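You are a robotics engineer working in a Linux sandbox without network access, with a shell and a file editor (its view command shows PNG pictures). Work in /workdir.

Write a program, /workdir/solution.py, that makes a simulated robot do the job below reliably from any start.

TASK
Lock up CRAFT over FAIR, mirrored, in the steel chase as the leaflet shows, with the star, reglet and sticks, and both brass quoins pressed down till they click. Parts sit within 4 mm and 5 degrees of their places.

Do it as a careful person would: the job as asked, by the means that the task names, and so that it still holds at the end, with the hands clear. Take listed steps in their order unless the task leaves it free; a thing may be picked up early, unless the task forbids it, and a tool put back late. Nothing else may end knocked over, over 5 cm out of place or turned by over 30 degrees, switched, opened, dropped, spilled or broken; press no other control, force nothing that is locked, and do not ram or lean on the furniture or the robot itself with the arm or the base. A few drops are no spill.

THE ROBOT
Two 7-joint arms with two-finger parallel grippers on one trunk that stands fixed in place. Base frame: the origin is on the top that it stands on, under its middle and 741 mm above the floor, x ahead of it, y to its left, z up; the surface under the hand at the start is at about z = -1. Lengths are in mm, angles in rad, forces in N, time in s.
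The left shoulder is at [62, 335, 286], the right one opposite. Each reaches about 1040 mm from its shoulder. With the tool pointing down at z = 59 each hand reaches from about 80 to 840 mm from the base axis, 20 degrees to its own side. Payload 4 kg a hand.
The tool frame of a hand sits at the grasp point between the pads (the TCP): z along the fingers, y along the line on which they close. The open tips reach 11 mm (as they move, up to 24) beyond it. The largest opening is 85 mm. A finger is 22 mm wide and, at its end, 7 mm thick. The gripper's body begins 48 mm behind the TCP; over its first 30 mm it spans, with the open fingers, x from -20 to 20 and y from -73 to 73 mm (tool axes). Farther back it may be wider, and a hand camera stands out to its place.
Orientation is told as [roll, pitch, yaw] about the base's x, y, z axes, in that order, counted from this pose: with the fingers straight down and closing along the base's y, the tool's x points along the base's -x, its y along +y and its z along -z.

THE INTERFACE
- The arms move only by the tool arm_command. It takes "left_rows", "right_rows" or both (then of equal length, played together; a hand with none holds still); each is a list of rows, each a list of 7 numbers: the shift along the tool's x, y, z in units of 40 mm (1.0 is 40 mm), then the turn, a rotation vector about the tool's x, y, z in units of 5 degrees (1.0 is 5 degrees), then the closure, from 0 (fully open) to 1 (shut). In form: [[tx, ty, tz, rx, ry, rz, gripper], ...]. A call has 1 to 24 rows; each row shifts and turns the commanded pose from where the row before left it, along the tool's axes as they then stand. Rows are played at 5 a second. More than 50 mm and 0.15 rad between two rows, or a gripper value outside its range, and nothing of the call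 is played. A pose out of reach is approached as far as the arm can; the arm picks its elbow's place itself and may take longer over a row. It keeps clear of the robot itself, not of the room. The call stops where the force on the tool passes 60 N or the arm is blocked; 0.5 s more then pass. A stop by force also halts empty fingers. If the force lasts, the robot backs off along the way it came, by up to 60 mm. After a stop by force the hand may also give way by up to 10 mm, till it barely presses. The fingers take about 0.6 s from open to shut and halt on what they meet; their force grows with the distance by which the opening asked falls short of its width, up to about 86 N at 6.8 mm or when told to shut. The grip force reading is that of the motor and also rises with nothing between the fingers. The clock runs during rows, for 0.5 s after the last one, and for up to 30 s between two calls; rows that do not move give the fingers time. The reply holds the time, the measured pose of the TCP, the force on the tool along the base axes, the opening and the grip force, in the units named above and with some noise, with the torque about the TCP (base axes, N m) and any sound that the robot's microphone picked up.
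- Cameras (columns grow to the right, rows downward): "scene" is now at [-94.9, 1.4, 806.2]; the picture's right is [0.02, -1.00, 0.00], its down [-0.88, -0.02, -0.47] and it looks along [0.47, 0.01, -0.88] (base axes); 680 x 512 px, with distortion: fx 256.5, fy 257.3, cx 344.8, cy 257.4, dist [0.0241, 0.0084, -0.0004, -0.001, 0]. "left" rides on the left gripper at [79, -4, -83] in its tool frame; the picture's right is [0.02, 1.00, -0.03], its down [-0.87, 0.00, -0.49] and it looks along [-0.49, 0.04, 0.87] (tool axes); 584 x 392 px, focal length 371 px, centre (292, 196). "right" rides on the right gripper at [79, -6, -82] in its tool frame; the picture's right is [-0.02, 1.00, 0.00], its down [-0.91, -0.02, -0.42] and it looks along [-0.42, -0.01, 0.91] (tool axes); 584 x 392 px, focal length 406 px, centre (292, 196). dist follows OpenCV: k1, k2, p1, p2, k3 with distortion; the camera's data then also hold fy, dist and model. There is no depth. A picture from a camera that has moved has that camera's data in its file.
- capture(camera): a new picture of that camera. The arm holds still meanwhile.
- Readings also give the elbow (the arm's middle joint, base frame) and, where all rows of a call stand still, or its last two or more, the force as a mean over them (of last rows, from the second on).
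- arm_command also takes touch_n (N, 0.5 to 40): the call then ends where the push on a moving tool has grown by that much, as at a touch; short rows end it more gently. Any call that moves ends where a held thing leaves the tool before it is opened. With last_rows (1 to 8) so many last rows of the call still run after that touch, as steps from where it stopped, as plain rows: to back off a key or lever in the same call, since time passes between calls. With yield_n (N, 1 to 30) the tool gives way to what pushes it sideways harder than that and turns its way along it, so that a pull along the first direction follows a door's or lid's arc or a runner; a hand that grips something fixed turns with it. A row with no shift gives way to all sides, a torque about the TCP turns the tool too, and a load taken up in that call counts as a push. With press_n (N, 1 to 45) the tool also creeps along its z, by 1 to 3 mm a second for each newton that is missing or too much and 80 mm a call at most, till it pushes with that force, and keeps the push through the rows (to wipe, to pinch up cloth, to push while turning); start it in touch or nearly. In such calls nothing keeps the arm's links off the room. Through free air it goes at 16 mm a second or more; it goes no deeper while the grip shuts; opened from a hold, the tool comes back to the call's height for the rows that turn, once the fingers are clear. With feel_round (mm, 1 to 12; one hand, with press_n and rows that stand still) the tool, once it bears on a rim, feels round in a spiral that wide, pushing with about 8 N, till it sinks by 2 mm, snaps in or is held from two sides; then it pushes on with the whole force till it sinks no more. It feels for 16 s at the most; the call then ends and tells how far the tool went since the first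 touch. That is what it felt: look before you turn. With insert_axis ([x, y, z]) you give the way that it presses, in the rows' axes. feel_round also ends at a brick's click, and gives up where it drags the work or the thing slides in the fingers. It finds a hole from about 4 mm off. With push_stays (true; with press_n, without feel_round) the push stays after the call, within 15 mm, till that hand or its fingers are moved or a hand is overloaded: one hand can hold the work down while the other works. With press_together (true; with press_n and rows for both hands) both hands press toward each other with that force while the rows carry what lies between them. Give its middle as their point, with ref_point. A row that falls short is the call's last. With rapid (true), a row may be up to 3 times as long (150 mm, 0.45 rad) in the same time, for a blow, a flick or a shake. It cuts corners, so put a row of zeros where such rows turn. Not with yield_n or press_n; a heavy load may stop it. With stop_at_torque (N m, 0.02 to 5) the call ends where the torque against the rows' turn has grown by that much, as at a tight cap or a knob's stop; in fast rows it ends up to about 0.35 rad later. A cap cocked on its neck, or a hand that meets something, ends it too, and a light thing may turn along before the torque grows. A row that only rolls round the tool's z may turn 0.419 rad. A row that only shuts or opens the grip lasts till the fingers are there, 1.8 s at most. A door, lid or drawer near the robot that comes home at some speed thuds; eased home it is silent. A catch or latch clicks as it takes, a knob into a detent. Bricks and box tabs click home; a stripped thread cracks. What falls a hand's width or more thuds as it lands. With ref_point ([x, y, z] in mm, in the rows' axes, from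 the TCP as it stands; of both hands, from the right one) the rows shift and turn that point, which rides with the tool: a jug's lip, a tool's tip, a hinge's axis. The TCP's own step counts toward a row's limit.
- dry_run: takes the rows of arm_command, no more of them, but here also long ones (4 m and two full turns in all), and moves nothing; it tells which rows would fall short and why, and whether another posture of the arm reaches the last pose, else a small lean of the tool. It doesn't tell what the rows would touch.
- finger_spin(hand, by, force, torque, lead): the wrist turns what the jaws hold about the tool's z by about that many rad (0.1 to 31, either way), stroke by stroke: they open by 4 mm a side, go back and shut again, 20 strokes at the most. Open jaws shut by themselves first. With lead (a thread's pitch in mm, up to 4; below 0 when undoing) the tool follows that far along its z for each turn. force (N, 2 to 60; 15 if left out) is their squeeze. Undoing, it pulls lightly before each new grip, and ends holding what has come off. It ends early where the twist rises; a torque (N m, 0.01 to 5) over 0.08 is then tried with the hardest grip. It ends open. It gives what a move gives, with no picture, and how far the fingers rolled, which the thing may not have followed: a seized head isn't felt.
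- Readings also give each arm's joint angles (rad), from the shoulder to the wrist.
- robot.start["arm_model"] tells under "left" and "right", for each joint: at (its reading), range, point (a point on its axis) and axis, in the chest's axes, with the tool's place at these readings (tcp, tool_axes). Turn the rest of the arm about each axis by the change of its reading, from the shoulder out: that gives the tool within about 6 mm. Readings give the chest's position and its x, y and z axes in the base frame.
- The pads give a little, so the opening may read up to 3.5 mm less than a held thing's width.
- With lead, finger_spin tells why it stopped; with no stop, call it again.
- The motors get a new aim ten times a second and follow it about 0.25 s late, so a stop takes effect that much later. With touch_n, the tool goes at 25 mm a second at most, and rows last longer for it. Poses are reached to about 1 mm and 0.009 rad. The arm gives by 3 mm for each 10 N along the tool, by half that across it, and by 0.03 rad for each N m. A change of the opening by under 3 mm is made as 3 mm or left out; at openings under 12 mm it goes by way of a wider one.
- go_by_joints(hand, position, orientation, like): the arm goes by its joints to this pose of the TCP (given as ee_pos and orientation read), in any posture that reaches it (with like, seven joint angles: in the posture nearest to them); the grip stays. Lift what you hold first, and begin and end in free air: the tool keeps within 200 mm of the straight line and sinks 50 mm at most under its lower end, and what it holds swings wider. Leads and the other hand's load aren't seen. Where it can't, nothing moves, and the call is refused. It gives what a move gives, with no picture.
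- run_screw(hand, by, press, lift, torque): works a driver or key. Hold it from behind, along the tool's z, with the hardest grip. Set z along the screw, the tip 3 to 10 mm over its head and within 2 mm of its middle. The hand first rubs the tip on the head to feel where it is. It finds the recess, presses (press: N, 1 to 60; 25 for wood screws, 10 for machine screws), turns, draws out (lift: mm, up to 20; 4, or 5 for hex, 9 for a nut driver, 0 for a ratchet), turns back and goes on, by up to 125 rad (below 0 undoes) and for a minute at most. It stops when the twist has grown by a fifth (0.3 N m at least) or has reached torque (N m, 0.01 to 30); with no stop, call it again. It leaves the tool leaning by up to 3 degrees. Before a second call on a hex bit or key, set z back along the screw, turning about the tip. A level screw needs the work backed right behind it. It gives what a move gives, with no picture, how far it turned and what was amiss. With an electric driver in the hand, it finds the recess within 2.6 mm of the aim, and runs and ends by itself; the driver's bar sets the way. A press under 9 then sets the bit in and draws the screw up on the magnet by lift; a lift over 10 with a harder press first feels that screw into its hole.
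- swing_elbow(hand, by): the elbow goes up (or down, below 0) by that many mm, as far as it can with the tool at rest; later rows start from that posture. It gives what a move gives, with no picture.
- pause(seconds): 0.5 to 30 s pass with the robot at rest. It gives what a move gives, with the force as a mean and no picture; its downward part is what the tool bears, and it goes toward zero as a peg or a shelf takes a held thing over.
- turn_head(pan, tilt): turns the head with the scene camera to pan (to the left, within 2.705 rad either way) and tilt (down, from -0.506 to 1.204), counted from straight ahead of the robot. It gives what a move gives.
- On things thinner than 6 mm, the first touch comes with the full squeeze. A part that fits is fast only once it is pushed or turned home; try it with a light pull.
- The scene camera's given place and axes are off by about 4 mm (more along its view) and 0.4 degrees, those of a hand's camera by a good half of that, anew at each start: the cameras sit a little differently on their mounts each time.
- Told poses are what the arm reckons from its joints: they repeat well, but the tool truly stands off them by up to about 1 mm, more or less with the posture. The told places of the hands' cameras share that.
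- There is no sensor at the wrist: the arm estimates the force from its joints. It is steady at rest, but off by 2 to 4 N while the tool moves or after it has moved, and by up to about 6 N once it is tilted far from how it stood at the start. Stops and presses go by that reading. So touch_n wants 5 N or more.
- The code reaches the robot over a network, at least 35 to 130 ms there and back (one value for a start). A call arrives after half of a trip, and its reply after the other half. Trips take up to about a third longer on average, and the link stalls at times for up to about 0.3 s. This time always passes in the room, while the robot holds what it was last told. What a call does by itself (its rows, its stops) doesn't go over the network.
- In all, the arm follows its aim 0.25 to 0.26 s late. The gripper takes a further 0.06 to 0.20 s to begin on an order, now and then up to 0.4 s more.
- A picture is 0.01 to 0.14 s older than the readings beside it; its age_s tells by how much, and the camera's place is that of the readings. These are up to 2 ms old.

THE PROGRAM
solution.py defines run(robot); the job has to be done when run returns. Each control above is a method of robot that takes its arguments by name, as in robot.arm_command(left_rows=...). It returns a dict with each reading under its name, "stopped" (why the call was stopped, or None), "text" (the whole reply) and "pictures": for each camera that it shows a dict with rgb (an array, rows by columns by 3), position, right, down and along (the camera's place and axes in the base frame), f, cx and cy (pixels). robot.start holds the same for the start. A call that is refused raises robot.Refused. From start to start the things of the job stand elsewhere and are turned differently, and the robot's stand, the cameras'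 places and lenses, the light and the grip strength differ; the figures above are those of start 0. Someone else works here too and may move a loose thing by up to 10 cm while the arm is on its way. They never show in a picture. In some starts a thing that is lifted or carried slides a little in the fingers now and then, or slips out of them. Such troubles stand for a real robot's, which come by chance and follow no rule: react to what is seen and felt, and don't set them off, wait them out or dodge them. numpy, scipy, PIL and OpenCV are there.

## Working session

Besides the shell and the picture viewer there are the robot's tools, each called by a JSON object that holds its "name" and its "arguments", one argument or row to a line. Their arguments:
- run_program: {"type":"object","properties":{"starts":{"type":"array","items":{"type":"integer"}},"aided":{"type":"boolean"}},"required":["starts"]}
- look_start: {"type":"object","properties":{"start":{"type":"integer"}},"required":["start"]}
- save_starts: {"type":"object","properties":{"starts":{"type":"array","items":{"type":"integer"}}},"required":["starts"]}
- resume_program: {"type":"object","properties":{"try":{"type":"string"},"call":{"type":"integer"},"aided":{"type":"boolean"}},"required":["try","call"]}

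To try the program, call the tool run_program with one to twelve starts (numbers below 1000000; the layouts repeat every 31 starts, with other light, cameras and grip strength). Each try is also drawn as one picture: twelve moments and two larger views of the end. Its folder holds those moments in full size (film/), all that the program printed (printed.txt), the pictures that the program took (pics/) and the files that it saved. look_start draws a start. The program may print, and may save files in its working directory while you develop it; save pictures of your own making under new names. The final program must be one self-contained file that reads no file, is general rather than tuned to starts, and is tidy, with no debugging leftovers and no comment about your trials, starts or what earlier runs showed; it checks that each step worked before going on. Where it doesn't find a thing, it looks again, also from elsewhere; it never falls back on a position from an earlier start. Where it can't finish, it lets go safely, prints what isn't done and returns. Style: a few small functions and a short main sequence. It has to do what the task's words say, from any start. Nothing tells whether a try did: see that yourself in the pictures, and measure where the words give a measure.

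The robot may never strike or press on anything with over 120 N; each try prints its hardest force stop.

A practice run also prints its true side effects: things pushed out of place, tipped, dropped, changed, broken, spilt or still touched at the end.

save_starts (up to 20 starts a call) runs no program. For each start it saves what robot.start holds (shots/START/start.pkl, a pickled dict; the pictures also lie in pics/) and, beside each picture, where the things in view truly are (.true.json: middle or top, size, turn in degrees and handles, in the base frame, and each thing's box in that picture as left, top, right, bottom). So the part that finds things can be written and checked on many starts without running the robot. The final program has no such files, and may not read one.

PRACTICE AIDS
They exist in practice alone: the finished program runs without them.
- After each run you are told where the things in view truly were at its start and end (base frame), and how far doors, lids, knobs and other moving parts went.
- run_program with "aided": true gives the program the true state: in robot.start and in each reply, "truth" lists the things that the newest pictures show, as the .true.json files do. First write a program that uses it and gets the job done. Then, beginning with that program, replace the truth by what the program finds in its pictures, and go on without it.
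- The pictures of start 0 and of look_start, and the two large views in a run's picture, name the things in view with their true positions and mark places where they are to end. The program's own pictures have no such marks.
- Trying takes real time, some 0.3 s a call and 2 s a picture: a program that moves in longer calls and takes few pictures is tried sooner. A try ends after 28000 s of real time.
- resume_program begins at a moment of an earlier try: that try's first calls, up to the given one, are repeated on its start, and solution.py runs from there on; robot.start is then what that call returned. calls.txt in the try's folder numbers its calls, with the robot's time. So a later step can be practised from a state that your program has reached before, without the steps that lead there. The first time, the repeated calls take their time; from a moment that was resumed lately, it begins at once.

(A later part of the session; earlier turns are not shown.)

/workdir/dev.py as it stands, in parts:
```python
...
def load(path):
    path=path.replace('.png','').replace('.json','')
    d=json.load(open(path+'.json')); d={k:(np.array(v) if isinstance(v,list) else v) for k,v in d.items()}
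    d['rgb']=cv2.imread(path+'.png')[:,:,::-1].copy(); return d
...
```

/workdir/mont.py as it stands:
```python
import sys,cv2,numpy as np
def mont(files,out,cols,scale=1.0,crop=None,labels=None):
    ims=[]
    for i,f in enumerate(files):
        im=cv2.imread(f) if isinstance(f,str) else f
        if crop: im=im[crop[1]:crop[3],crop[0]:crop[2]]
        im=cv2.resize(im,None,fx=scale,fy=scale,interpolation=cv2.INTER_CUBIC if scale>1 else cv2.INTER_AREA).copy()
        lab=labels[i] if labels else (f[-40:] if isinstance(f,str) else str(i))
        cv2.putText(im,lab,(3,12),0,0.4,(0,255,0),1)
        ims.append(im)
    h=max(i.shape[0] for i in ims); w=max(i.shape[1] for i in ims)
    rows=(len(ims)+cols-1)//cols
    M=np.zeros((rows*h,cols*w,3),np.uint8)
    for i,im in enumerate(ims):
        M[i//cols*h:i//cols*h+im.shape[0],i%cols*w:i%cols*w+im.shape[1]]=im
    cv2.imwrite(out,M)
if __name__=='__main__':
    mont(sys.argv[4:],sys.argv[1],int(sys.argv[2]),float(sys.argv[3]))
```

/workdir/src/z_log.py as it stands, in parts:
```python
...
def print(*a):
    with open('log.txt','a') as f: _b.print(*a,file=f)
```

```bash
cd /workdir && cat src/b_picture.py src/c_edges.py src/d_parts.py src/d_see.py
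```

```text
# ---------------------------------------------------------------- pictures

class Picture:
    """An undistorted picture with its camera's frame; hidden marks what the fingers cover."""

    def __init__(self, data):
        self.lens = np.array([[data["f"], 0, data["cx"]],
                              [0, data.get("fy", data["f"]), data["cy"]], [0, 0, 1]], float)
        self.rgb = np.asarray(data["rgb"], np.float32)
        if "dist" in data:
            self.rgb = cv2.undistort(self.rgb, self.lens, np.array(data["dist"], float))
        self.camera = np.eye(4)
        self.camera[:3] = np.transpose([data[k] for k in ("right", "down", "along", "position")])
        self.grey = np.log(self.rgb.mean(2) + 20)
        self.hidden = np.zeros(self.grey.shape, np.uint8)

    def project(self, points, camera=None):
        camera = self.camera if camera is None else camera
        local = (points - camera[:3, 3]) @ camera[:3, :3] @ self.lens.T
        return local[..., :2] / np.maximum(local[..., 2:], 1)

    def ground(self, pixels, z):
        """Where the rays through the pixels meet the height z."""
        rays = np.insert(pixels, 2, 1, -1) @ np.linalg.inv(self.lens).T @ self.camera[:3, :3].T
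        return self.camera[:3, 3] + rays * (z - self.camera[2, 3]) / np.minimum(rays[..., 2:], -.01)

    def shows(self, points):
        return sample(1 - self.hidden, self.project(points), 0) > 0

    def paint(self, image, points, value=1, border=1):
        """Fills the outline of the points in an image of this picture's size."""
        hull = cv2.convexHull(np.clip(self.project(points), -5000, 5000).round().astype(np.int32))
        cv2.fillConvexPoly(image, hull, value)
        cv2.polylines(image, [hull], True, value, border)


def sample(image, pixels, order=1):
    return map_coordinates(image, [pixels[..., 1], pixels[..., 0]], order=order)


def blurred(image, sigma):
    return cv2.GaussianBlur(image, (0, 0), sigma)


def filtered(image, operation, span):
    return cv2.morphologyEx(image, operation, np.ones((int(span) | 1,) * 2))


def ramp(values, low, high):
    return np.clip((values - low) / (high - low), 0, 1)


# ---------------------------------------------------------------- seeing the chase and the leaflet

def match_pattern(picture, grey, points, darkness, guesses):
    """The [x, y, z, yaw, scale] at which a pattern of light and dark fits best, and how well."""
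    grey, pattern = blurred(grey, 1.2), (darkness.mean() - darkness) / darkness.std()

    def score(rows):
        pixels = picture.project(carry(frame(rows[:, :4]), points * rows[:, 4, None, None]))
        seen = sample(grey, np.clip(pixels, 0, np.array(grey.shape[::-1]) - 1))
        return (seen * pattern).mean(1) / (seen.std(1) + .05)

    return max((climb(score, guess, (8, 8, 0, 4, .03))
                for guess in guesses[np.argsort(-score(guesses))[:8]]), key=lambda found: found[1])


def spot_chase(picture, guesses):
    """The chase as a dark oblong on the light table; the guesses are for its middle."""
    for spacing in (14, 3.5):
        points = grid(np.arange(-126, 127, spacing), np.arange(-98, 99, spacing), [FLOOR])
        dark = (np.abs(points[:, :2]) < (109, 81)).all(1).astype(float)
        guesses, score = match_pattern(picture, picture.grey, points, dark, np.atleast_2d(guesses))
    return guesses, score


def spot_leaflet(picture, chase):
    """The middle of the leaflet's lower edge; it faces one of the long sides of the chase."""
    flat = grid(np.arange(-246, 247, 12), np.arange(4, 341, 12), [0])
    dark = sum(shade * ramp(np.array([w, h]) / 2 - np.abs(flat[:, :2] - (x, y)), -6, 6).prod(1)
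               for x, y, w, h, shade in PRINT)
    guesses = [[*carry(frame([*chase[:3], yaw]), [x, y, 0]), yaw + turn, .93]
               for yaw in (chase[3], chase[3] + 180)
               for x, y, turn in grid(range(-140, 141, 20), range(110, 291, 20), range(-24, 25, 8))]
    detail = picture.grey - blurred(picture.grey, 8)
    evened = .3 * detail / (np.sqrt(blurred(detail ** 2, 8)) + .05)
    return match_pattern(picture, evened, carry(frame([0, 0, 0, 0, SHEET_SLOPE]), flat), dark,
                         np.array(guesses))


def find_edges(picture, camera, edges, reach):
    """For short edges in space: which are seen, a pixel on each as seen, and their normals."""
    along = np.linspace(.15, .85, 9)[:, None]
    pixels = picture.project(edges[:, :1] + along * (edges[:, 1:] - edges[:, :1]), camera)
    normals = (pixels[:, -1] - pixels[:, 0])[:, ::-1] * (-1, 1)
    normals /= length(normals)[:, None] + 1e-9
    offsets = np.arange(-reach - 1, reach + 1.01, .125)
    across = pixels[:, :, None] + offsets[:, None] * normals[:, None, None]
    profile = sample(blurred(picture.rgb.mean(2), .7), across).mean(1)
    contrast = np.abs(profile[:, 16:] - profile[:, :-16]) / (profile.mean(1, keepdims=True) + 20)
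    seen = (contrast.max(1) > .06) & sample(1 - picture.hidden, across, 0).all((1, 2))
    found = pixels[:, 4] + offsets[contrast.argmax(1) + 8, None] * normals
    return seen, found[seen], normals[seen]


def chase_edges(eye):
    """Pieces of those edges of the chase that stand out alone as seen from the eye."""
    edges = []
    for outline, z, usable in ((WELL, WALL, lambda slant: not 0 < slant < .25),
                               (WELL, FLOOR, lambda slant: slant > .45),
                               (RIM, WALL, lambda slant: slant > .55 or slant < -.25),
                               (FLANGE, FLOOR, lambda slant: 0 < slant < .4)):
        corners = np.c_[outline, np.full(len(outline), z)]
        for a, b in zip(corners, np.roll(corners, -1, 0)):
            inward = np.cross(b - a, [0, 0, 1]) / length(b - a)
            if usable((eye - a) @ inward / (eye[2] - z)):
                points = np.linspace(a, b, int(length(b - a) / 13) + 1)
                edges += zip(points[:-1], points[1:])
    return np.array(edges)


def fit_chase(pictures, guess, spread, reaches):
    """Fits the forme's [x, y, yaw, scale] and the six errors of the camera's mount to the edges
    in the pictures. Gives these and the share of the edges that agree."""
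    def in_view(values, picture, edges):
        at = frame([values[0], values[1], 0, values[2]])
        return picture.camera @ frame(values[4:]), carry(at, edges * values[3])

    def errors(change):
        misses = []
        for picture, model, (seen, pixels, normals) in zip(pictures, models, found):
            camera, middles = in_view(guess + change * spread, picture, model[seen].mean(1))
            misses.append(((picture.project(middles, camera) - pixels) * normals).sum(1))
        return np.concatenate(misses)

    to_forme = np.linalg.inv(frame([guess[0], guess[1], 0, guess[2]]))
    models = [chase_edges(carry(to_forme, p.camera[:3, 3]) / guess[3]) for p in pictures]
    change = np.zeros(len(guess))
    for reach in reaches:
        found = [find_edges(p, *in_view(guess + change * spread, p, model), reach)
                 for p, model in zip(pictures, models)]
        change = least_squares(lambda c: np.r_[errors(c), np.tile(c / 10, 50)], change,
                               loss="cauchy", f_scale=reach / 5).x
    return guess + change * spread, np.sum(np.abs(errors(change)) < 1) / (len(errors(change)) + 5)


# ---------------------------------------------------------------- parts

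WIDTHS = {"C": 27.9, "R": 30.8, "A": 32.6, "F": 25.1, "T": 26.5, "I": 14.3, "star": 40,
          "E": 25.5, "O": 34, "S": 29.3}
# The bodies, whose middles are the parts' origins; faces and ribs stand on top of them.
SIZES = {**{kind: (width, 40, 18) for kind, width in WIDTHS.items()},
         "reglet": (144.4, 8, 15), "short stick": (88.8, 12, 15), "long stick": (156.8, 12, 15),
         "short quoin": (47.3, 15, 15), "long quoin": (75.7, 15, 15)}
SPARE = ("E", "O", "S")
# The letters as they print, in strokes of x, y, x, y and so on.
STROKES = {
    "A": [(-10.5, -20, 0, 17, 10.5, -20), (-6, -9, 6, -9)],
    "C": [(7.5, 6.5, 5, 11.5, 0, 13, -5, 11, -7.5, 4, -7.5, -4, -5, -11, 0, -13, 5, -11.5, 7.5, -6.5)],
    "E": [(12, 13.5, -6, 13.5, -6, -13.5, 12, -13.5), (-5, 0, 5, 0)],
    "F": [(12, 13.5, -6, 13.5, -6, -20), (-5, -.5, 5, -.5)],
    "I": [(-1, -20, -1, 20, 1, 20, 1, -20)],
    "O": [(0, 13, 7, 11, 10.5, 4, 10.5, -4, 7, -11, 0, -13, -7, -11, -10.5, -4, -10.5, 4, -7, 11, 0, 13)],
    "R": [(-8, -20, -8, 13.5, 2, 13.5, 6.5, 11, 8, 6, 6, 1, 1, -1, -8, -1), (1, -2, 9.5, -20)],
    "S": [(7, 9, 4, 12.5, -4, 12.5, -7, 7.5, -5, 3, 5, -3, 7.5, -7.5, 4, -12.5, -4, -12.5, -7.5, -9)],
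    "T": [(-12, 13.5, 12, 13.5), (0, 13, 0, -20)]}
UPRIGHT, ON_SIDE, ON_END = (0, 0), (89.9, 0), (0, 90)
CUBE = grid(*[(-.5, .5)] * 3)


def face_outlines(kind):
    """The outlines of a block's raised, mirrored face."""
    if kind == "star":
        corners = np.exp(1j * np.pi * np.arange(16) / 8) * np.tile([18, 10], 8)
        return [np.c_[corners.real, corners.imag]]
    half = np.int32([2 * WIDTHS[kind] - 10, 68])
    face = np.zeros(2 * half[::-1] + 1, np.uint8)
    for stroke in STROKES[kind]:
        cv2.polylines(face, [np.int32(np.reshape(stroke, (-1, 2)) * (-4, 4) + half)], False, 1, 29)
    contours, _ = cv2.findContours(face, cv2.RETR_LIST, cv2.CHAIN_APPROX_NONE)
    return [(cv2.approxPolyDP(contour, 2, True)[:, 0] - half) / 4 for contour in contours]


@lru_cache(None)
def shape(kind):
    """A part's materials, the corners of its convex pieces, and its face's outlines in layers."""
    size = SIZES[kind]
    if kind in WIDTHS:
        layers = [[np.insert(line, 2, z, 1) for line in face_outlines(kind)] for z in (9.5, 13)]
        return ("wood", "red" if kind == "star" else "ink"), [CUBE * size], layers
    if "quoin" in kind:
        wedge = np.r_[CUBE * (size[0], 15, 6) + (0, 0, 4.5), CUBE * (size[0] - 3, 9.5, 15)]
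        return ("brass",), [wedge, CUBE * (.6 * size[0], 6.5, 6) + (0, 0, 10.5)], []
    return ("red" if kind == "reglet" else "brown",), [CUBE * size], []


def bounds(kind):
    """The corners of the box round a part, from the lowest to the highest."""
    crest = 4 if kind in WIDTHS else 6 if "quoin" in kind else 0
    return CUBE * SIZES[kind] + (CUBE + .5) * (0, 0, crest)


def resting_height(kind, rest):
    return -carry(frame([0, 0, 0, 0, *rest]), bounds(kind))[:, 2].min()


@dataclass(eq=False)
class Part:
    """A thing as it was seen; sure tells that it was wholly in view and fitted well."""
    kind: str
    pose: np.ndarray
    scale: float
    score: float = 0
    sure: bool = False

    def corners(self, margin=0):
        return carry(frame(self.pose), bounds(self.kind) * self.scale + 2 * margin * CUBE)


# ---------------------------------------------------------------- seeing parts

def outline_map(image, seen, blur):
    """A map whose sum over a shape is the length of outline along which the image rises inward."""
    slope = np.array(np.gradient(blurred(image, blur) - blurred(image, 3 * blur))) * blur
    slope *= seen / (blurred(filtered(np.hypot(*slope), cv2.MORPH_DILATE, 4 * blur), blur) + .012)
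    return np.float32(-np.gradient(slope[0], axis=0) - np.gradient(slope[1], axis=1))


@lru_cache(2)
def layers(picture):
    """Logarithms of the colours; how much each pixel stands out from the ground around it;
    and how red and how brassy it is."""
    per_mm = picture.lens[0, 0] / picture.camera[2, 3]
    r, g, b = np.moveaxis(np.log(blurred(picture.rgb, 1) + 8), -1, 0)
    red, warm = (t - filtered(blurred(t, 1.5), cv2.MORPH_OPEN, 70 * per_mm) for t in (r - g, r - b))
    dark = ramp(filtered(g, cv2.MORPH_BLACKHAT, 60 * per_mm), .1, .7)
    return np.float32([*np.moveaxis(np.log(blurred(picture.rgb, .5) + 12), -1, 0),
                       np.maximum(ramp(warm, .13, .35), .7 * dark),
                       ramp(2 * red - warm, .15, .4), ramp(warm - 2 * red, .1, .35)])


class Patch:
    """A square of a picture about a point, with pixels of a given size, to try parts against."""

    def __init__(self, picture, point, pixel, others=()):
        depth = max(60, (point - picture.camera[:3, 3]) @ picture.camera[:3, 2])
        zoom, half, crop = depth / picture.lens[0, 0] / pixel, int(150 / pixel), np.eye(3)
        crop[:2] = np.c_[np.eye(2) * zoom, half - zoom * picture.project(point)]
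        self.view, self.pixel = crop @ picture.lens @ np.linalg.inv(picture.camera)[:3], pixel
        self.eye, size = picture.camera[:3, 3], (2 * half, 2 * half)
        seen = np.float32(1 - picture.hidden)
        for other in others:
            picture.paint(seen, other.corners(), 0)
        self.seen = cv2.warpAffine(seen, crop[:2], size)
        r, g, b, stands, red, brassy = (
            cv2.warpAffine(layer, crop[:2], size, borderMode=cv2.BORDER_REPLICATE)
            for layer in layers(picture))
        body, ruddy, ink = (outline_map(image, self.seen, max(1, zoom, .7 / pixel)) * pixel
                            for image in (r - b - .3 * g, r - g, -g - .7 * (r - b)))
        area = .05 * pixel ** 2 * self.seen
        self.maps = {"ink": ink, "wood": body + area * (2 * stands * (1 - .2 * brassy) - 1),
                     "red": ruddy + area * (2 * stands * (.6 + .4 * red) - 1),
                     "brown": body + area * (2 * stands * (1 - .5 * red - .3 * brassy) - 1),
                     "brass": body + area * (2 * stands * (.7 + .4 * brassy - .4 * red) - 1)}

    def scores(self, kind, at, slack):
        """How well outline and colour of a part fit, for each shift by up to slack pixels."""
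        def flat(points):
            local = points @ view[:, :3].T + view[:, 3]
            return np.int32((local[:, :2] / local[:, 2:] - slack) * 16)

        (materials, pieces, face), view = shape(kind), self.view @ at
        masks = np.zeros((2, *np.subtract(self.seen.shape, 2 * slack)), np.uint8)
        for piece in pieces:
            cv2.fillConvexPoly(masks[0], cv2.convexHull(flat(piece)), 1, shift=4)
        for layer in face:
            cv2.fillPoly(masks[1], [flat(line) for line in layer], 1, shift=4)
        if (self.eye - at[:3, 3]) @ at[:3, 2] < 0:
            masks[1] &= ~masks[0]
        masks[0] |= masks[1]
        total = np.zeros((2 * slack + 1,) * 2)
        for mask, material in zip(masks, materials):
            x, y, w, h = cv2.boundingRect(mask)
            if w:
                mask, window = mask[y:y + h, x:x + w], np.s_[y:y + h + 2 * slack, x:x + w + 2 * slack]
                lines, _ = cv2.findContours(mask, cv2.RETR_LIST, cv2.CHAIN_APPROX_TC89_L1)
                due = .25 * self.pixel * sum(cv2.arcLength(line, True) for line in lines) / int(mask.sum())
                total += cv2.matchTemplate(self.maps[material][window] - due * self.seen[window],
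                                           np.float32(mask), cv2.TM_CCORR)
        return total

    def slide(self, kind, pose, scale, slack):
        """The part, slid on its level to where it fits best."""
        scores = self.scores(kind, frame(pose) * [scale, scale, scale, 1], slack)
        u, v, w = self.view @ [*pose[:3], 1]
        row, column = np.unravel_index(scores.argmax(), scores.shape)
        level = np.c_[self.view[:, :2], self.view[:, 2:] @ [pose[2], 1]]
        x, y, w = np.linalg.solve(level, [u / w + column - slack, v / w + row - slack, 1])
        return Part(kind, np.array([x / w, y / w, *pose[2:]]), scale, scores.max())

    def refine(self, part, scale):
        """The part, slid, turned and sized till it fits best; spare letters have sizes of their own."""
        def varied(turn, size):
            other = self.slide(part.kind, part.pose + [0, 0, 0, turn, 0, 0], size, 8)
            other.score -= (300 if part.kind in SPARE else 2000) * (size / scale - 1) ** 2
            return other

        part = varied(0, scale)
        for turn, grow in ((4, 0), (0, .05), (2, 0), (0, .03), (1, 0), (0, .015), (.5, 0)):
            if turn or part.kind in WIDTHS:
                part = best_of(part, varied(turn, part.scale + grow), varied(-turn, part.scale - grow))
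        return part


def best_of(*parts):
    return max(parts, key=lambda part: part.score)


def identify(picture, point, choices, scale, others=()):
    """The part that best explains the picture near a point; choices are (kind, rest)."""
    rough, patch = [], Patch(picture, point, 1.8, others)
    for kind, rest in choices:
        yaws, slack = (range(0, 180, 5), 32) if SIZES[kind][0] > 80 else (range(0, 360, 12), 14)
        poses = grid(*zip(point[:2]), [resting_height(kind, rest) * scale], yaws, *zip(rest))
        rough += [best_of(*(patch.slide(kind, pose, scale, slack) for pose in half))
                  for half in np.split(poses, 2)]
    patch = Patch(picture, point, .6, others)
    fine = [patch.refine(part, scale) for part in sorted(rough, key=lambda part: -part.score)[:9]]
    part = best_of(*fine); part.second=min([(f.kind,round(float(part.score-f.score))) for f in fine if f.kind!=part.kind],key=lambda f:f[1],default=None) #DEV
    return best_of(*fine)


def in_clear_view(picture, part):
    """Whether the part is wholly in view, with the table around it."""
    ring = np.zeros_like(picture.hidden)
    picture.paint(ring, part.corners(6))
    picture.paint(ring, part.corners(2), 0)
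    pixels = picture.project(part.corners(3))
    if (pixels < 0).any() or (pixels > ring.shape[::-1]).any() or picture.hidden[ring > 0].mean() > .15:
        return False
    r, _, b = layers(picture)[:3]
    return np.median((r - b)[ring > 0]) < .6


def find_parts(picture, known, choices, scale):
    """What lies in the picture apart from the known parts."""
    per_mm, (r, _, b, stands) = picture.lens[0, 0] / picture.camera[2, 3], layers(picture)[:4]
    floor = filtered(r - b + picture.hidden, cv2.MORPH_OPEN, 70 * per_mm) * (1 - picture.hidden)
    marks = (stands * (1 - picture.hidden) * (filtered(floor, cv2.MORPH_DILATE, 20 * per_mm) < .6)
             * (length(picture.ground(np.dstack(np.indices(r.shape)[::-1]), 0) - picture.camera[:3, 3]) < 650))
    marks, found = filtered(marks, cv2.MORPH_OPEN, 4 * per_mm), []
    for _ in range(20):
        for part in known + found:
            picture.paint(marks, part.corners(6), 0)
        _, most, _, pixel = cv2.minMaxLoc(blurred(marks, 10 * per_mm))
        if most < .2:
            break
        point = picture.ground(np.array(pixel), 10)
        part = identify(picture, point, choices, scale, known + found)
        if length(part.pose[:2] - point[:2]) > 20:
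            part = best_of(part, identify(picture, part.pose[:3], choices, scale, known + found))
        if part.score > 45 and not any(overlap(part, other) for other in known + found):
            part.sure = part.score > 65 and in_clear_view(picture, part)
            found.append(part)
        else:
            cv2.circle(marks, pixel, int(22 * per_mm), 0, -1)
    return found


def overlap(a, b):
    hulls = [cv2.convexHull(np.float32(part.corners(-1)[:, :2])) for part in (a, b)]
    return cv2.intersectConvexConvex(*hulls)[0] > 20


USUAL = ([(kind, UPRIGHT) for kind in SIZES] + [("short quoin", ON_SIDE), ("long quoin", ON_SIDE)]
         + [(kind, rest) for kind in "EO" for rest in (ON_SIDE, ON_END, (180, 0))])
```

```bash
cd /workdir && ls runs/010_start5 runs/010_start5/film; ls runs/010_start5/pics | tail -30; grep -v "dry " runs/010_start5/log.txt | sed -n '/^I 0/,/^short stick 0/p' | cut -c1-200; grep -i -n "click\|sound" runs/010_start5/log.txt runs/010_start5/calls.txt | head
```

```text
runs/010_start5:
calls.txt
film
film.png
log.txt
pics
printed.txt
solution.py

runs/010_start5/film:
00_0s.png
01_42s.png
02_69s.png
03_111s.png
04_155s.png
05_222s.png
06_275s.png
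07_380s.png
08_520s.png
09_678s.png
10_753s.png
11_878s.png
623_right.json
623_right.png
632_right.json
632_right.png
642_right.json
642_right.png
664_right.json
664_right.png
667_right.json
667_right.png
671_right.json
671_right.png
680_right.json
680_right.png
689_right.json
689_right.png
694_right.json
694_right.png
703_right.json
703_right.png
712_right.json
712_right.png
716_right.json
716_right.png
732_right.json
732_right.png
741_right.json
741_right.png
756_right.json
756_right.png
I 0 651.9
  plan [('left', [266.0, -131.0, 34.0, 190.0, 0.0, 0.0], np.float64(44.0), [312.0, 40.0, 76.0, 94.0, 0.0, 0.0])]
   saw [('I', [266, -131, 10, 0, 0], 124, True, ('F', 84))]
  plan [('left', [266.0, -131.0, 34.0, 190.0, 0.0, 0.0], np.float64(44.0), [312.0, 40.0, 76.0, 94.0, 0.0, 0.0])]
   gap 44.0 44.0 46.0 [-0.9  0.8  0.3] [0.16 0.28 0.45]
   held [ 0.74 -0.06 -0.  ] 1.027 73
   chase [-0.39 -0.57  0.18] 0.44
   slide True [-0.95 -0.64 -0.5 ]
   slide True [-1.41 -1.61 -0.7 ]
   slide True [-0.29 -1.28 -0.5 ]
   slide True [-0.85 -0.64 -0.4 ]
   chase [ 0.03  0.36 -0.06] 0.77
   CHECK I [ 1.62 -0.98  0.  ] 40
A 0 678.1
  plan [('right', [569.0, -356.0, 29.0, 203.0, 0.0, 0.0], np.float64(35.9), [419.0, -141.0, 30.0, 210.0, 0.0, 0.0])]
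   saw [('A', [568, -356, 292, 0, 0], 197, True, ('O', 76))]
  plan [('right', [568.0, -356.0, 34.0, 292.0, 0.0, 0.0], np.float64(44.0), [313.0, 15.0, 76.0, 274.0, 0.0, 0.0])]
   gap 44.0 44.0 46.6 [ 2.6  0.7 -0.4] [-0.15 -0.39  0.77]
   held [0.83 6.07 0.5 ] 1.045 77
   chase [ 0.57 -1.21  0.57] 0.57
   slide True [-0.18  1.62  0.5 ]
   slide True [ 0.77 -3.07  1.2 ]
   slide True [ 2.37 -3.09 -0.5 ]
   slide True [ 1.34 -2.11 -0.5 ]
   chase [ 0.95 -0.51 -0.64] 0.91
   CHECK A [ 1.34 -1.49 -1.  ] 85
F 0 713.7
  plan [('right', [357.0, -237.0, 34.0, 206.0, 0.0, 0.0], np.float64(44.0), [317.0, -19.0, 76.0, 274.0, 0.0, 0.0])]
   saw [('F', [356, -238, 206, 0, 0], 165, True, ('E', 19))]
  plan [('right', [356.0, -238.0, 34.0, 206.0, 0.0, 0.0], np.float64(44.0), [317.0, -19.0, 76.0, 274.0, 0.0, 0.0])]
   gap 44.0 44.0 45.2 [2.  0.3 1. ] [ 0.   -0.1  -0.03]
   held [ 0.6   1.25 -0.5 ] 1.032 97
   chase [0.34 0.34 0.21] 0.35
   slide True [ 0.07  1.1  -0.6 ]
   slide True [ 1.14 -0.88  0.1 ]
   slide True [ 1.15 -0.78 -1.4 ]
   slide True [-0.46  0.63 -2.  ]
   chase [ 0.14 -0.03  0.01] 0.89
   CHECK F [-0.28 -1.91  0.5 ] 70
short stick 0 738.4
```

```bash
cd /workdir && python3 mont.py /tmp/m.png 2 1.6 runs/010_start5/pics/{671,680,689,694,703,741}_right.png; tail -5 runs/010_start5/calls.txt | cut -c1-300; cat runs/010_start5/printed.txt | head -60
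```

```text
742 878.0 s dry_run
743 878.0 s dry_run
744 878.1 s dry_run
745 878.2 s dry_run
746 878.3 s dry_run
```

View /tmp/m.png

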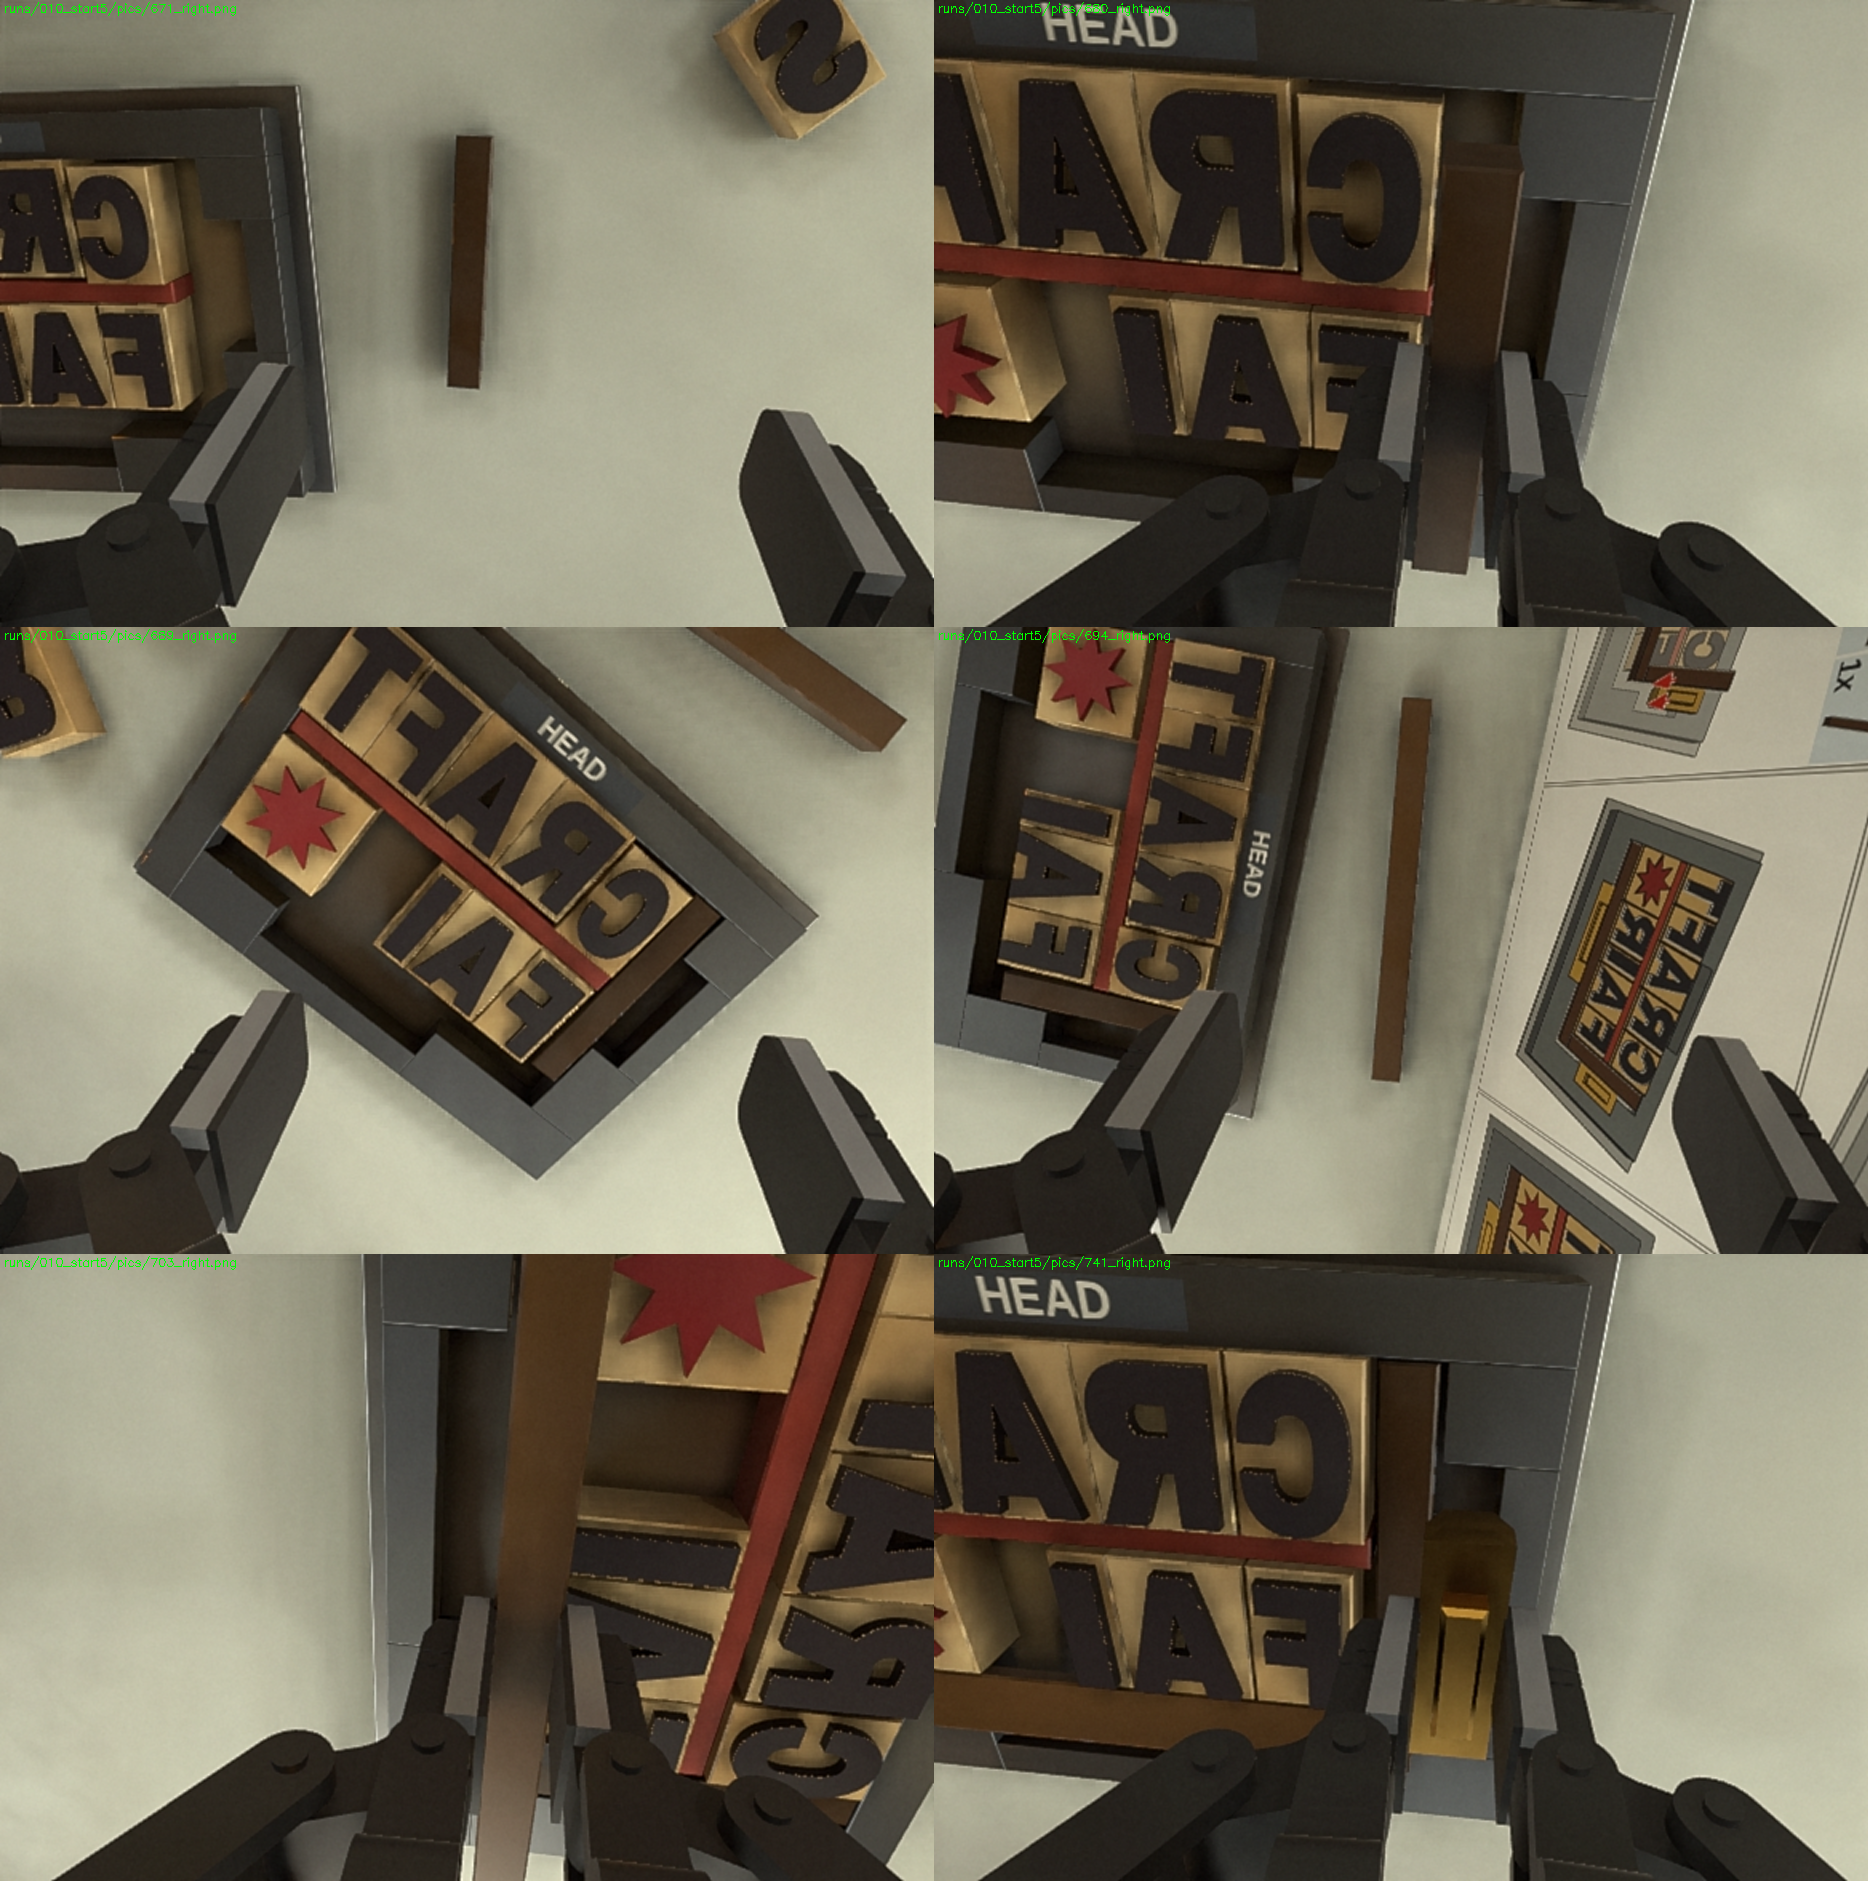

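View /workdir/runs/010_start5/film.png

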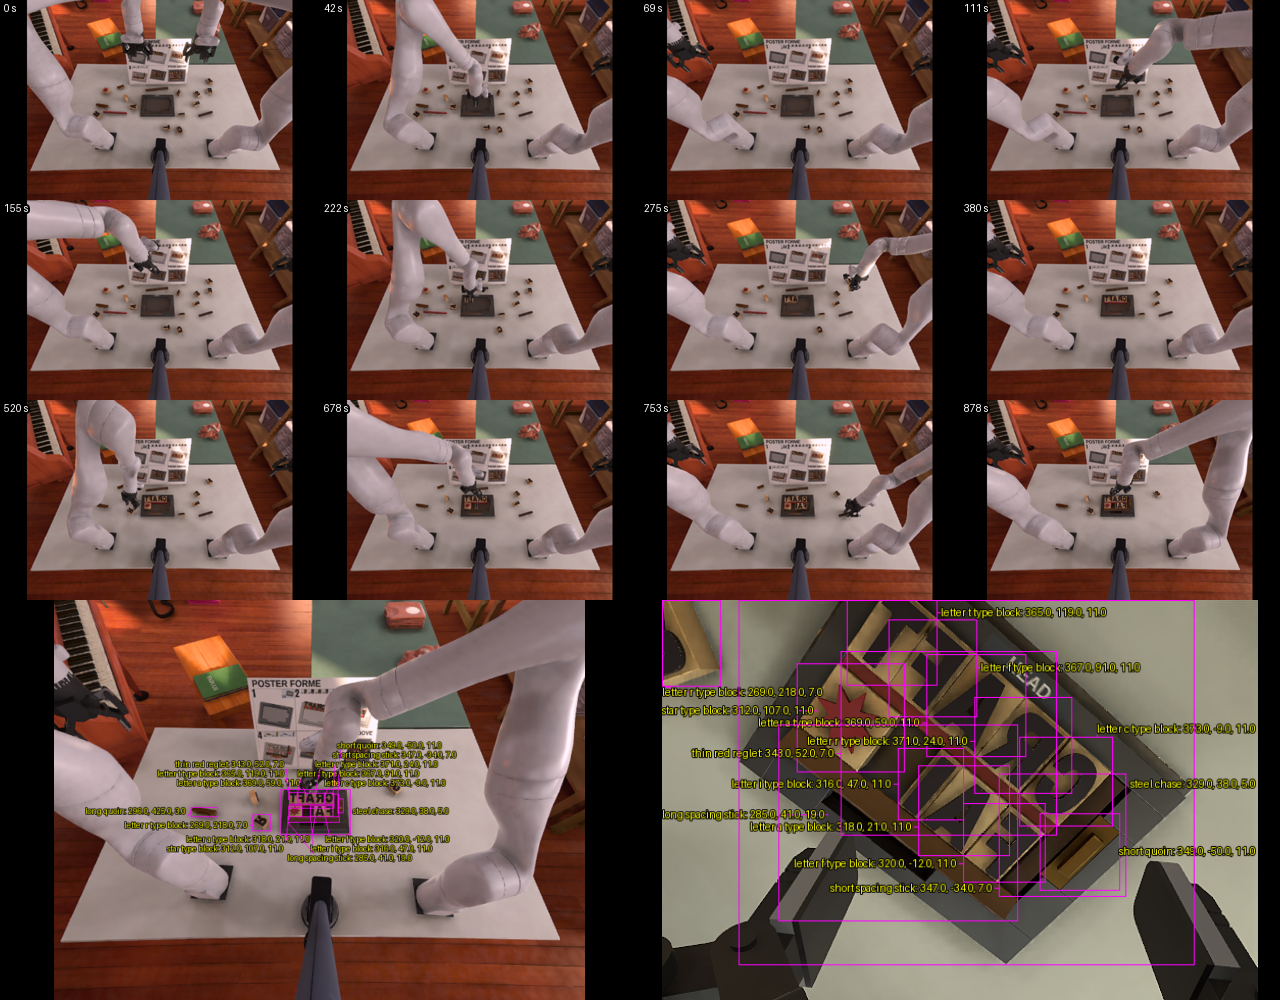

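```bash
cd /workdir && python3 mont.py /tmp/m.png 2 1.7 runs/010_start5/pics/{712,756}_right.png; grep -n "" runs/010_start5/calls.txt | sed -n '665,712p' | cut -c1-120
```

```text
665:665 819.2 s capture
666:666 820.2 s dry_run
667:667 820.2 s dry_run
668:668 822.0 s arm_command
669:669 824.5 s arm_command
670:670 825.9 s arm_command
671:671 827.3 s arm_command
672:672 827.4 s dry_run
673:673 832.0 s arm_command
674:674 834.4 s arm_command
675:675 835.5 s arm_command
676:676 836.9 s arm_command
677:677 837.1 s dry_run
678:678 837.4 s dry_run
679:679 842.2 s arm_command
680:680 842.3 s capture
681:681 842.8 s dry_run
682:682 842.9 s dry_run
683:683 844.5 s arm_command
684:684 847.0 s arm_command
685:685 848.4 s arm_command
686:686 849.8 s arm_command
687:687 849.9 s dry_run
688:688 852.3 s arm_command
689:689 852.4 s capture
690:690 854.9 s arm_command
691:691 855.9 s arm_command
692:692 856.9 s arm_command
693:693 858.1 s arm_command
694:694 859.1 s arm_command
695:695 860.5 s arm_command
696:696 862.0 s arm_command
697:697 863.0 s arm_command
698:698 865.4 s arm_command
699:699 867.5 s arm_command
700:700 869.5 s arm_command
701:701 870.6 s arm_command
702:702 870.7 s dry_run
703:703 872.9 s arm_command
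704:704 873.0 s capture
705:705 873.7 s dry_run
706:706 873.8 s dry_run
707:707 873.9 s dry_run
708:708 874.0 s dry_run
709:709 874.0 s dry_run
710:710 874.1 s dry_run
711:711 874.2 s dry_run
712:712 874.3 s dry_run
```

View /tmp/m.png

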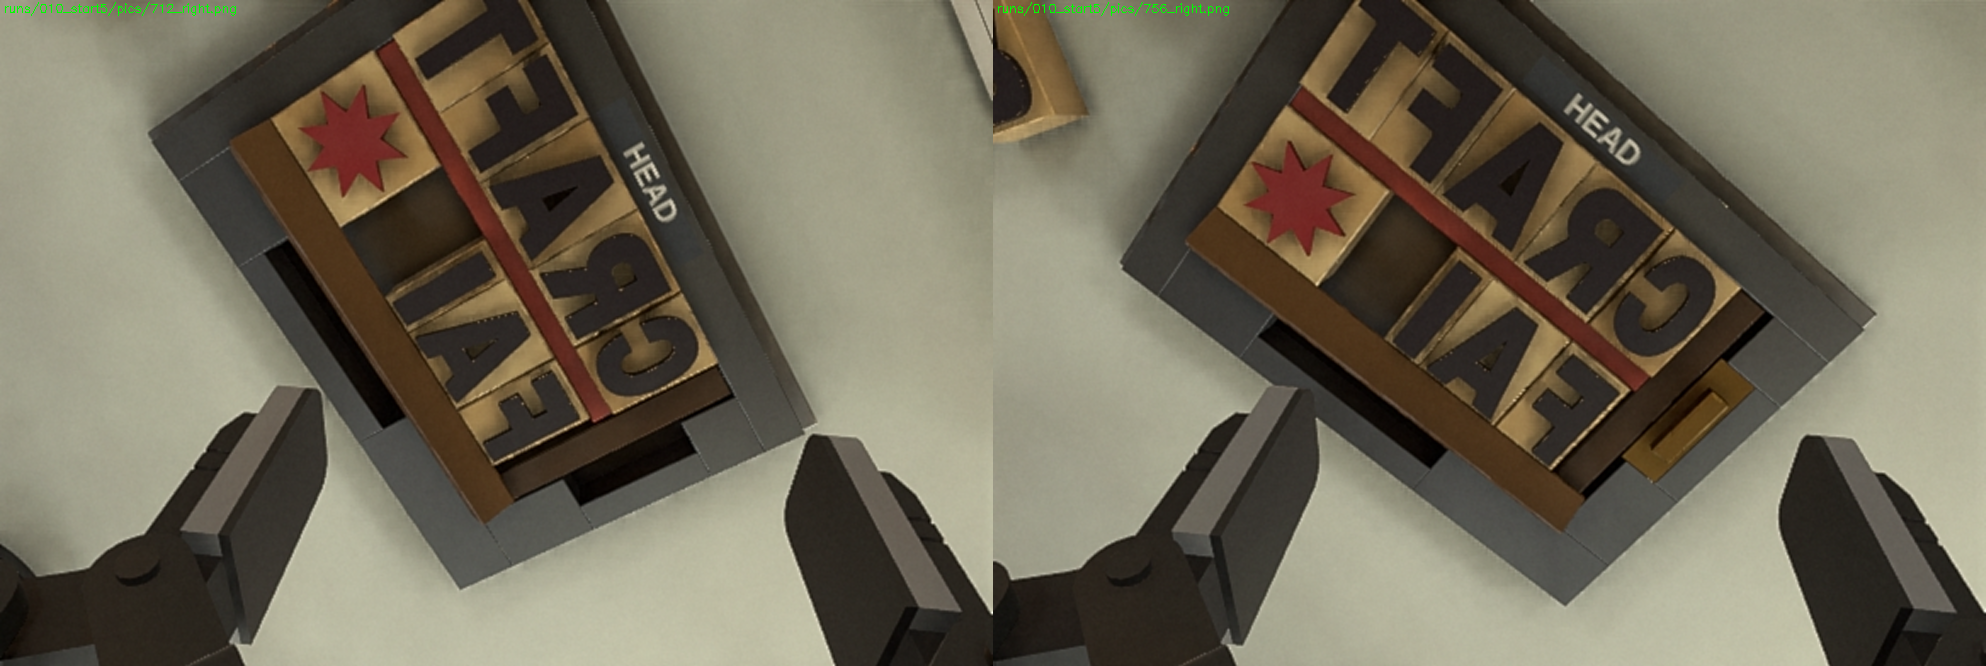

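```bash
cd /workdir && grep "head pan" runs/010_start5/log.txt | head -2; grep -n "   ! " runs/010_start5/log.txt | cut -c1-250; grep -rhi "sound\|click\|thud\|heard" runs/*/log.txt runs/*/printed.txt 2>/dev/null | cut -c1-200 | head; python3 - <<'E'
import json,glob
for f in sorted(glob.glob('/workdir/shots/5/pics/*scene.true.json')):
    d=json.load(open(f))
    for t in (d if isinstance(d,list) else d.get('things',d)):
        if 'quoin' in str(t) or 'chase' in str(t): print(t)
E
```

```text
head pan, tilt: [0.065, 1.058] ['stopped', 'text', 'clock', 'left_ee_pos', 'left_orientation', 'left_wrist_force', 'left_mean force', 'left_torque', 'left_finger_gap', 'left_grip_force', 'left_joint angles', 'left_elbow', 'right_ee_pos', 'right_orientation', 'right_wrist_force', 'right_mean force', 'right_torque', 'right_finger_gap', 'right_grip_force', 'right_joint angles', 'right_elbow', "right joints allow a turn about the tool's z of", 'chest position', 'chest axes', 'head pan, tilt', 'pictures']
head pan, tilt: [0.065, 1.058] ['stopped', 'text', 'clock', 'left_ee_pos', 'left_orientation', 'left_wrist_force', 'left_mean force', 'left_torque', 'left_finger_gap', 'left_grip_force', 'left_joint angles', 'left_elbow', 'right_ee_pos', 'right_orientation', 'right_wrist_force', 'right_mean force', 'right_torque', 'right_finger_gap', 'right_grip_force', 'right_joint angles', 'right_elbow', "right joints allow a turn about the tool's z of", 'chest position', 'chest axes', 'head pan, tilt', 'pictures']
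2:   ! left stopped in row 17 (left hand): the force on the tool changed by as much as was asked; the commanded pose now lies on the row's line, as far along as the tool got []
4:   ! right stopped in row 17 (right hand): the force on the tool changed by as much as was asked; the commanded pose now lies on the row's line, as far along as the tool got []
334:   ! right stopped in row 9 (right hand): the force on the tool changed by as much as was asked; the commanded pose now lies on the row's line, as far along as the tool got []
{'name': 'short quoin', 'centre': [466.0, 331.0, 3.0], 'size': [17.0, 52.0, 23.0], 'yaw': 31.0, 'tilt': 90, 'foot_top_z': [-5.0, 11.0], 'box': [230, 217, 250, 229]}
{'name': 'long quoin', 'centre': [296.0, 425.0, 3.0], 'size': [83.0, 17.0, 23.0], 'yaw': -96.0, 'tilt': 90, 'foot_top_z': [-5.0, 11.0], 'box': [175, 265, 209, 277]}
```

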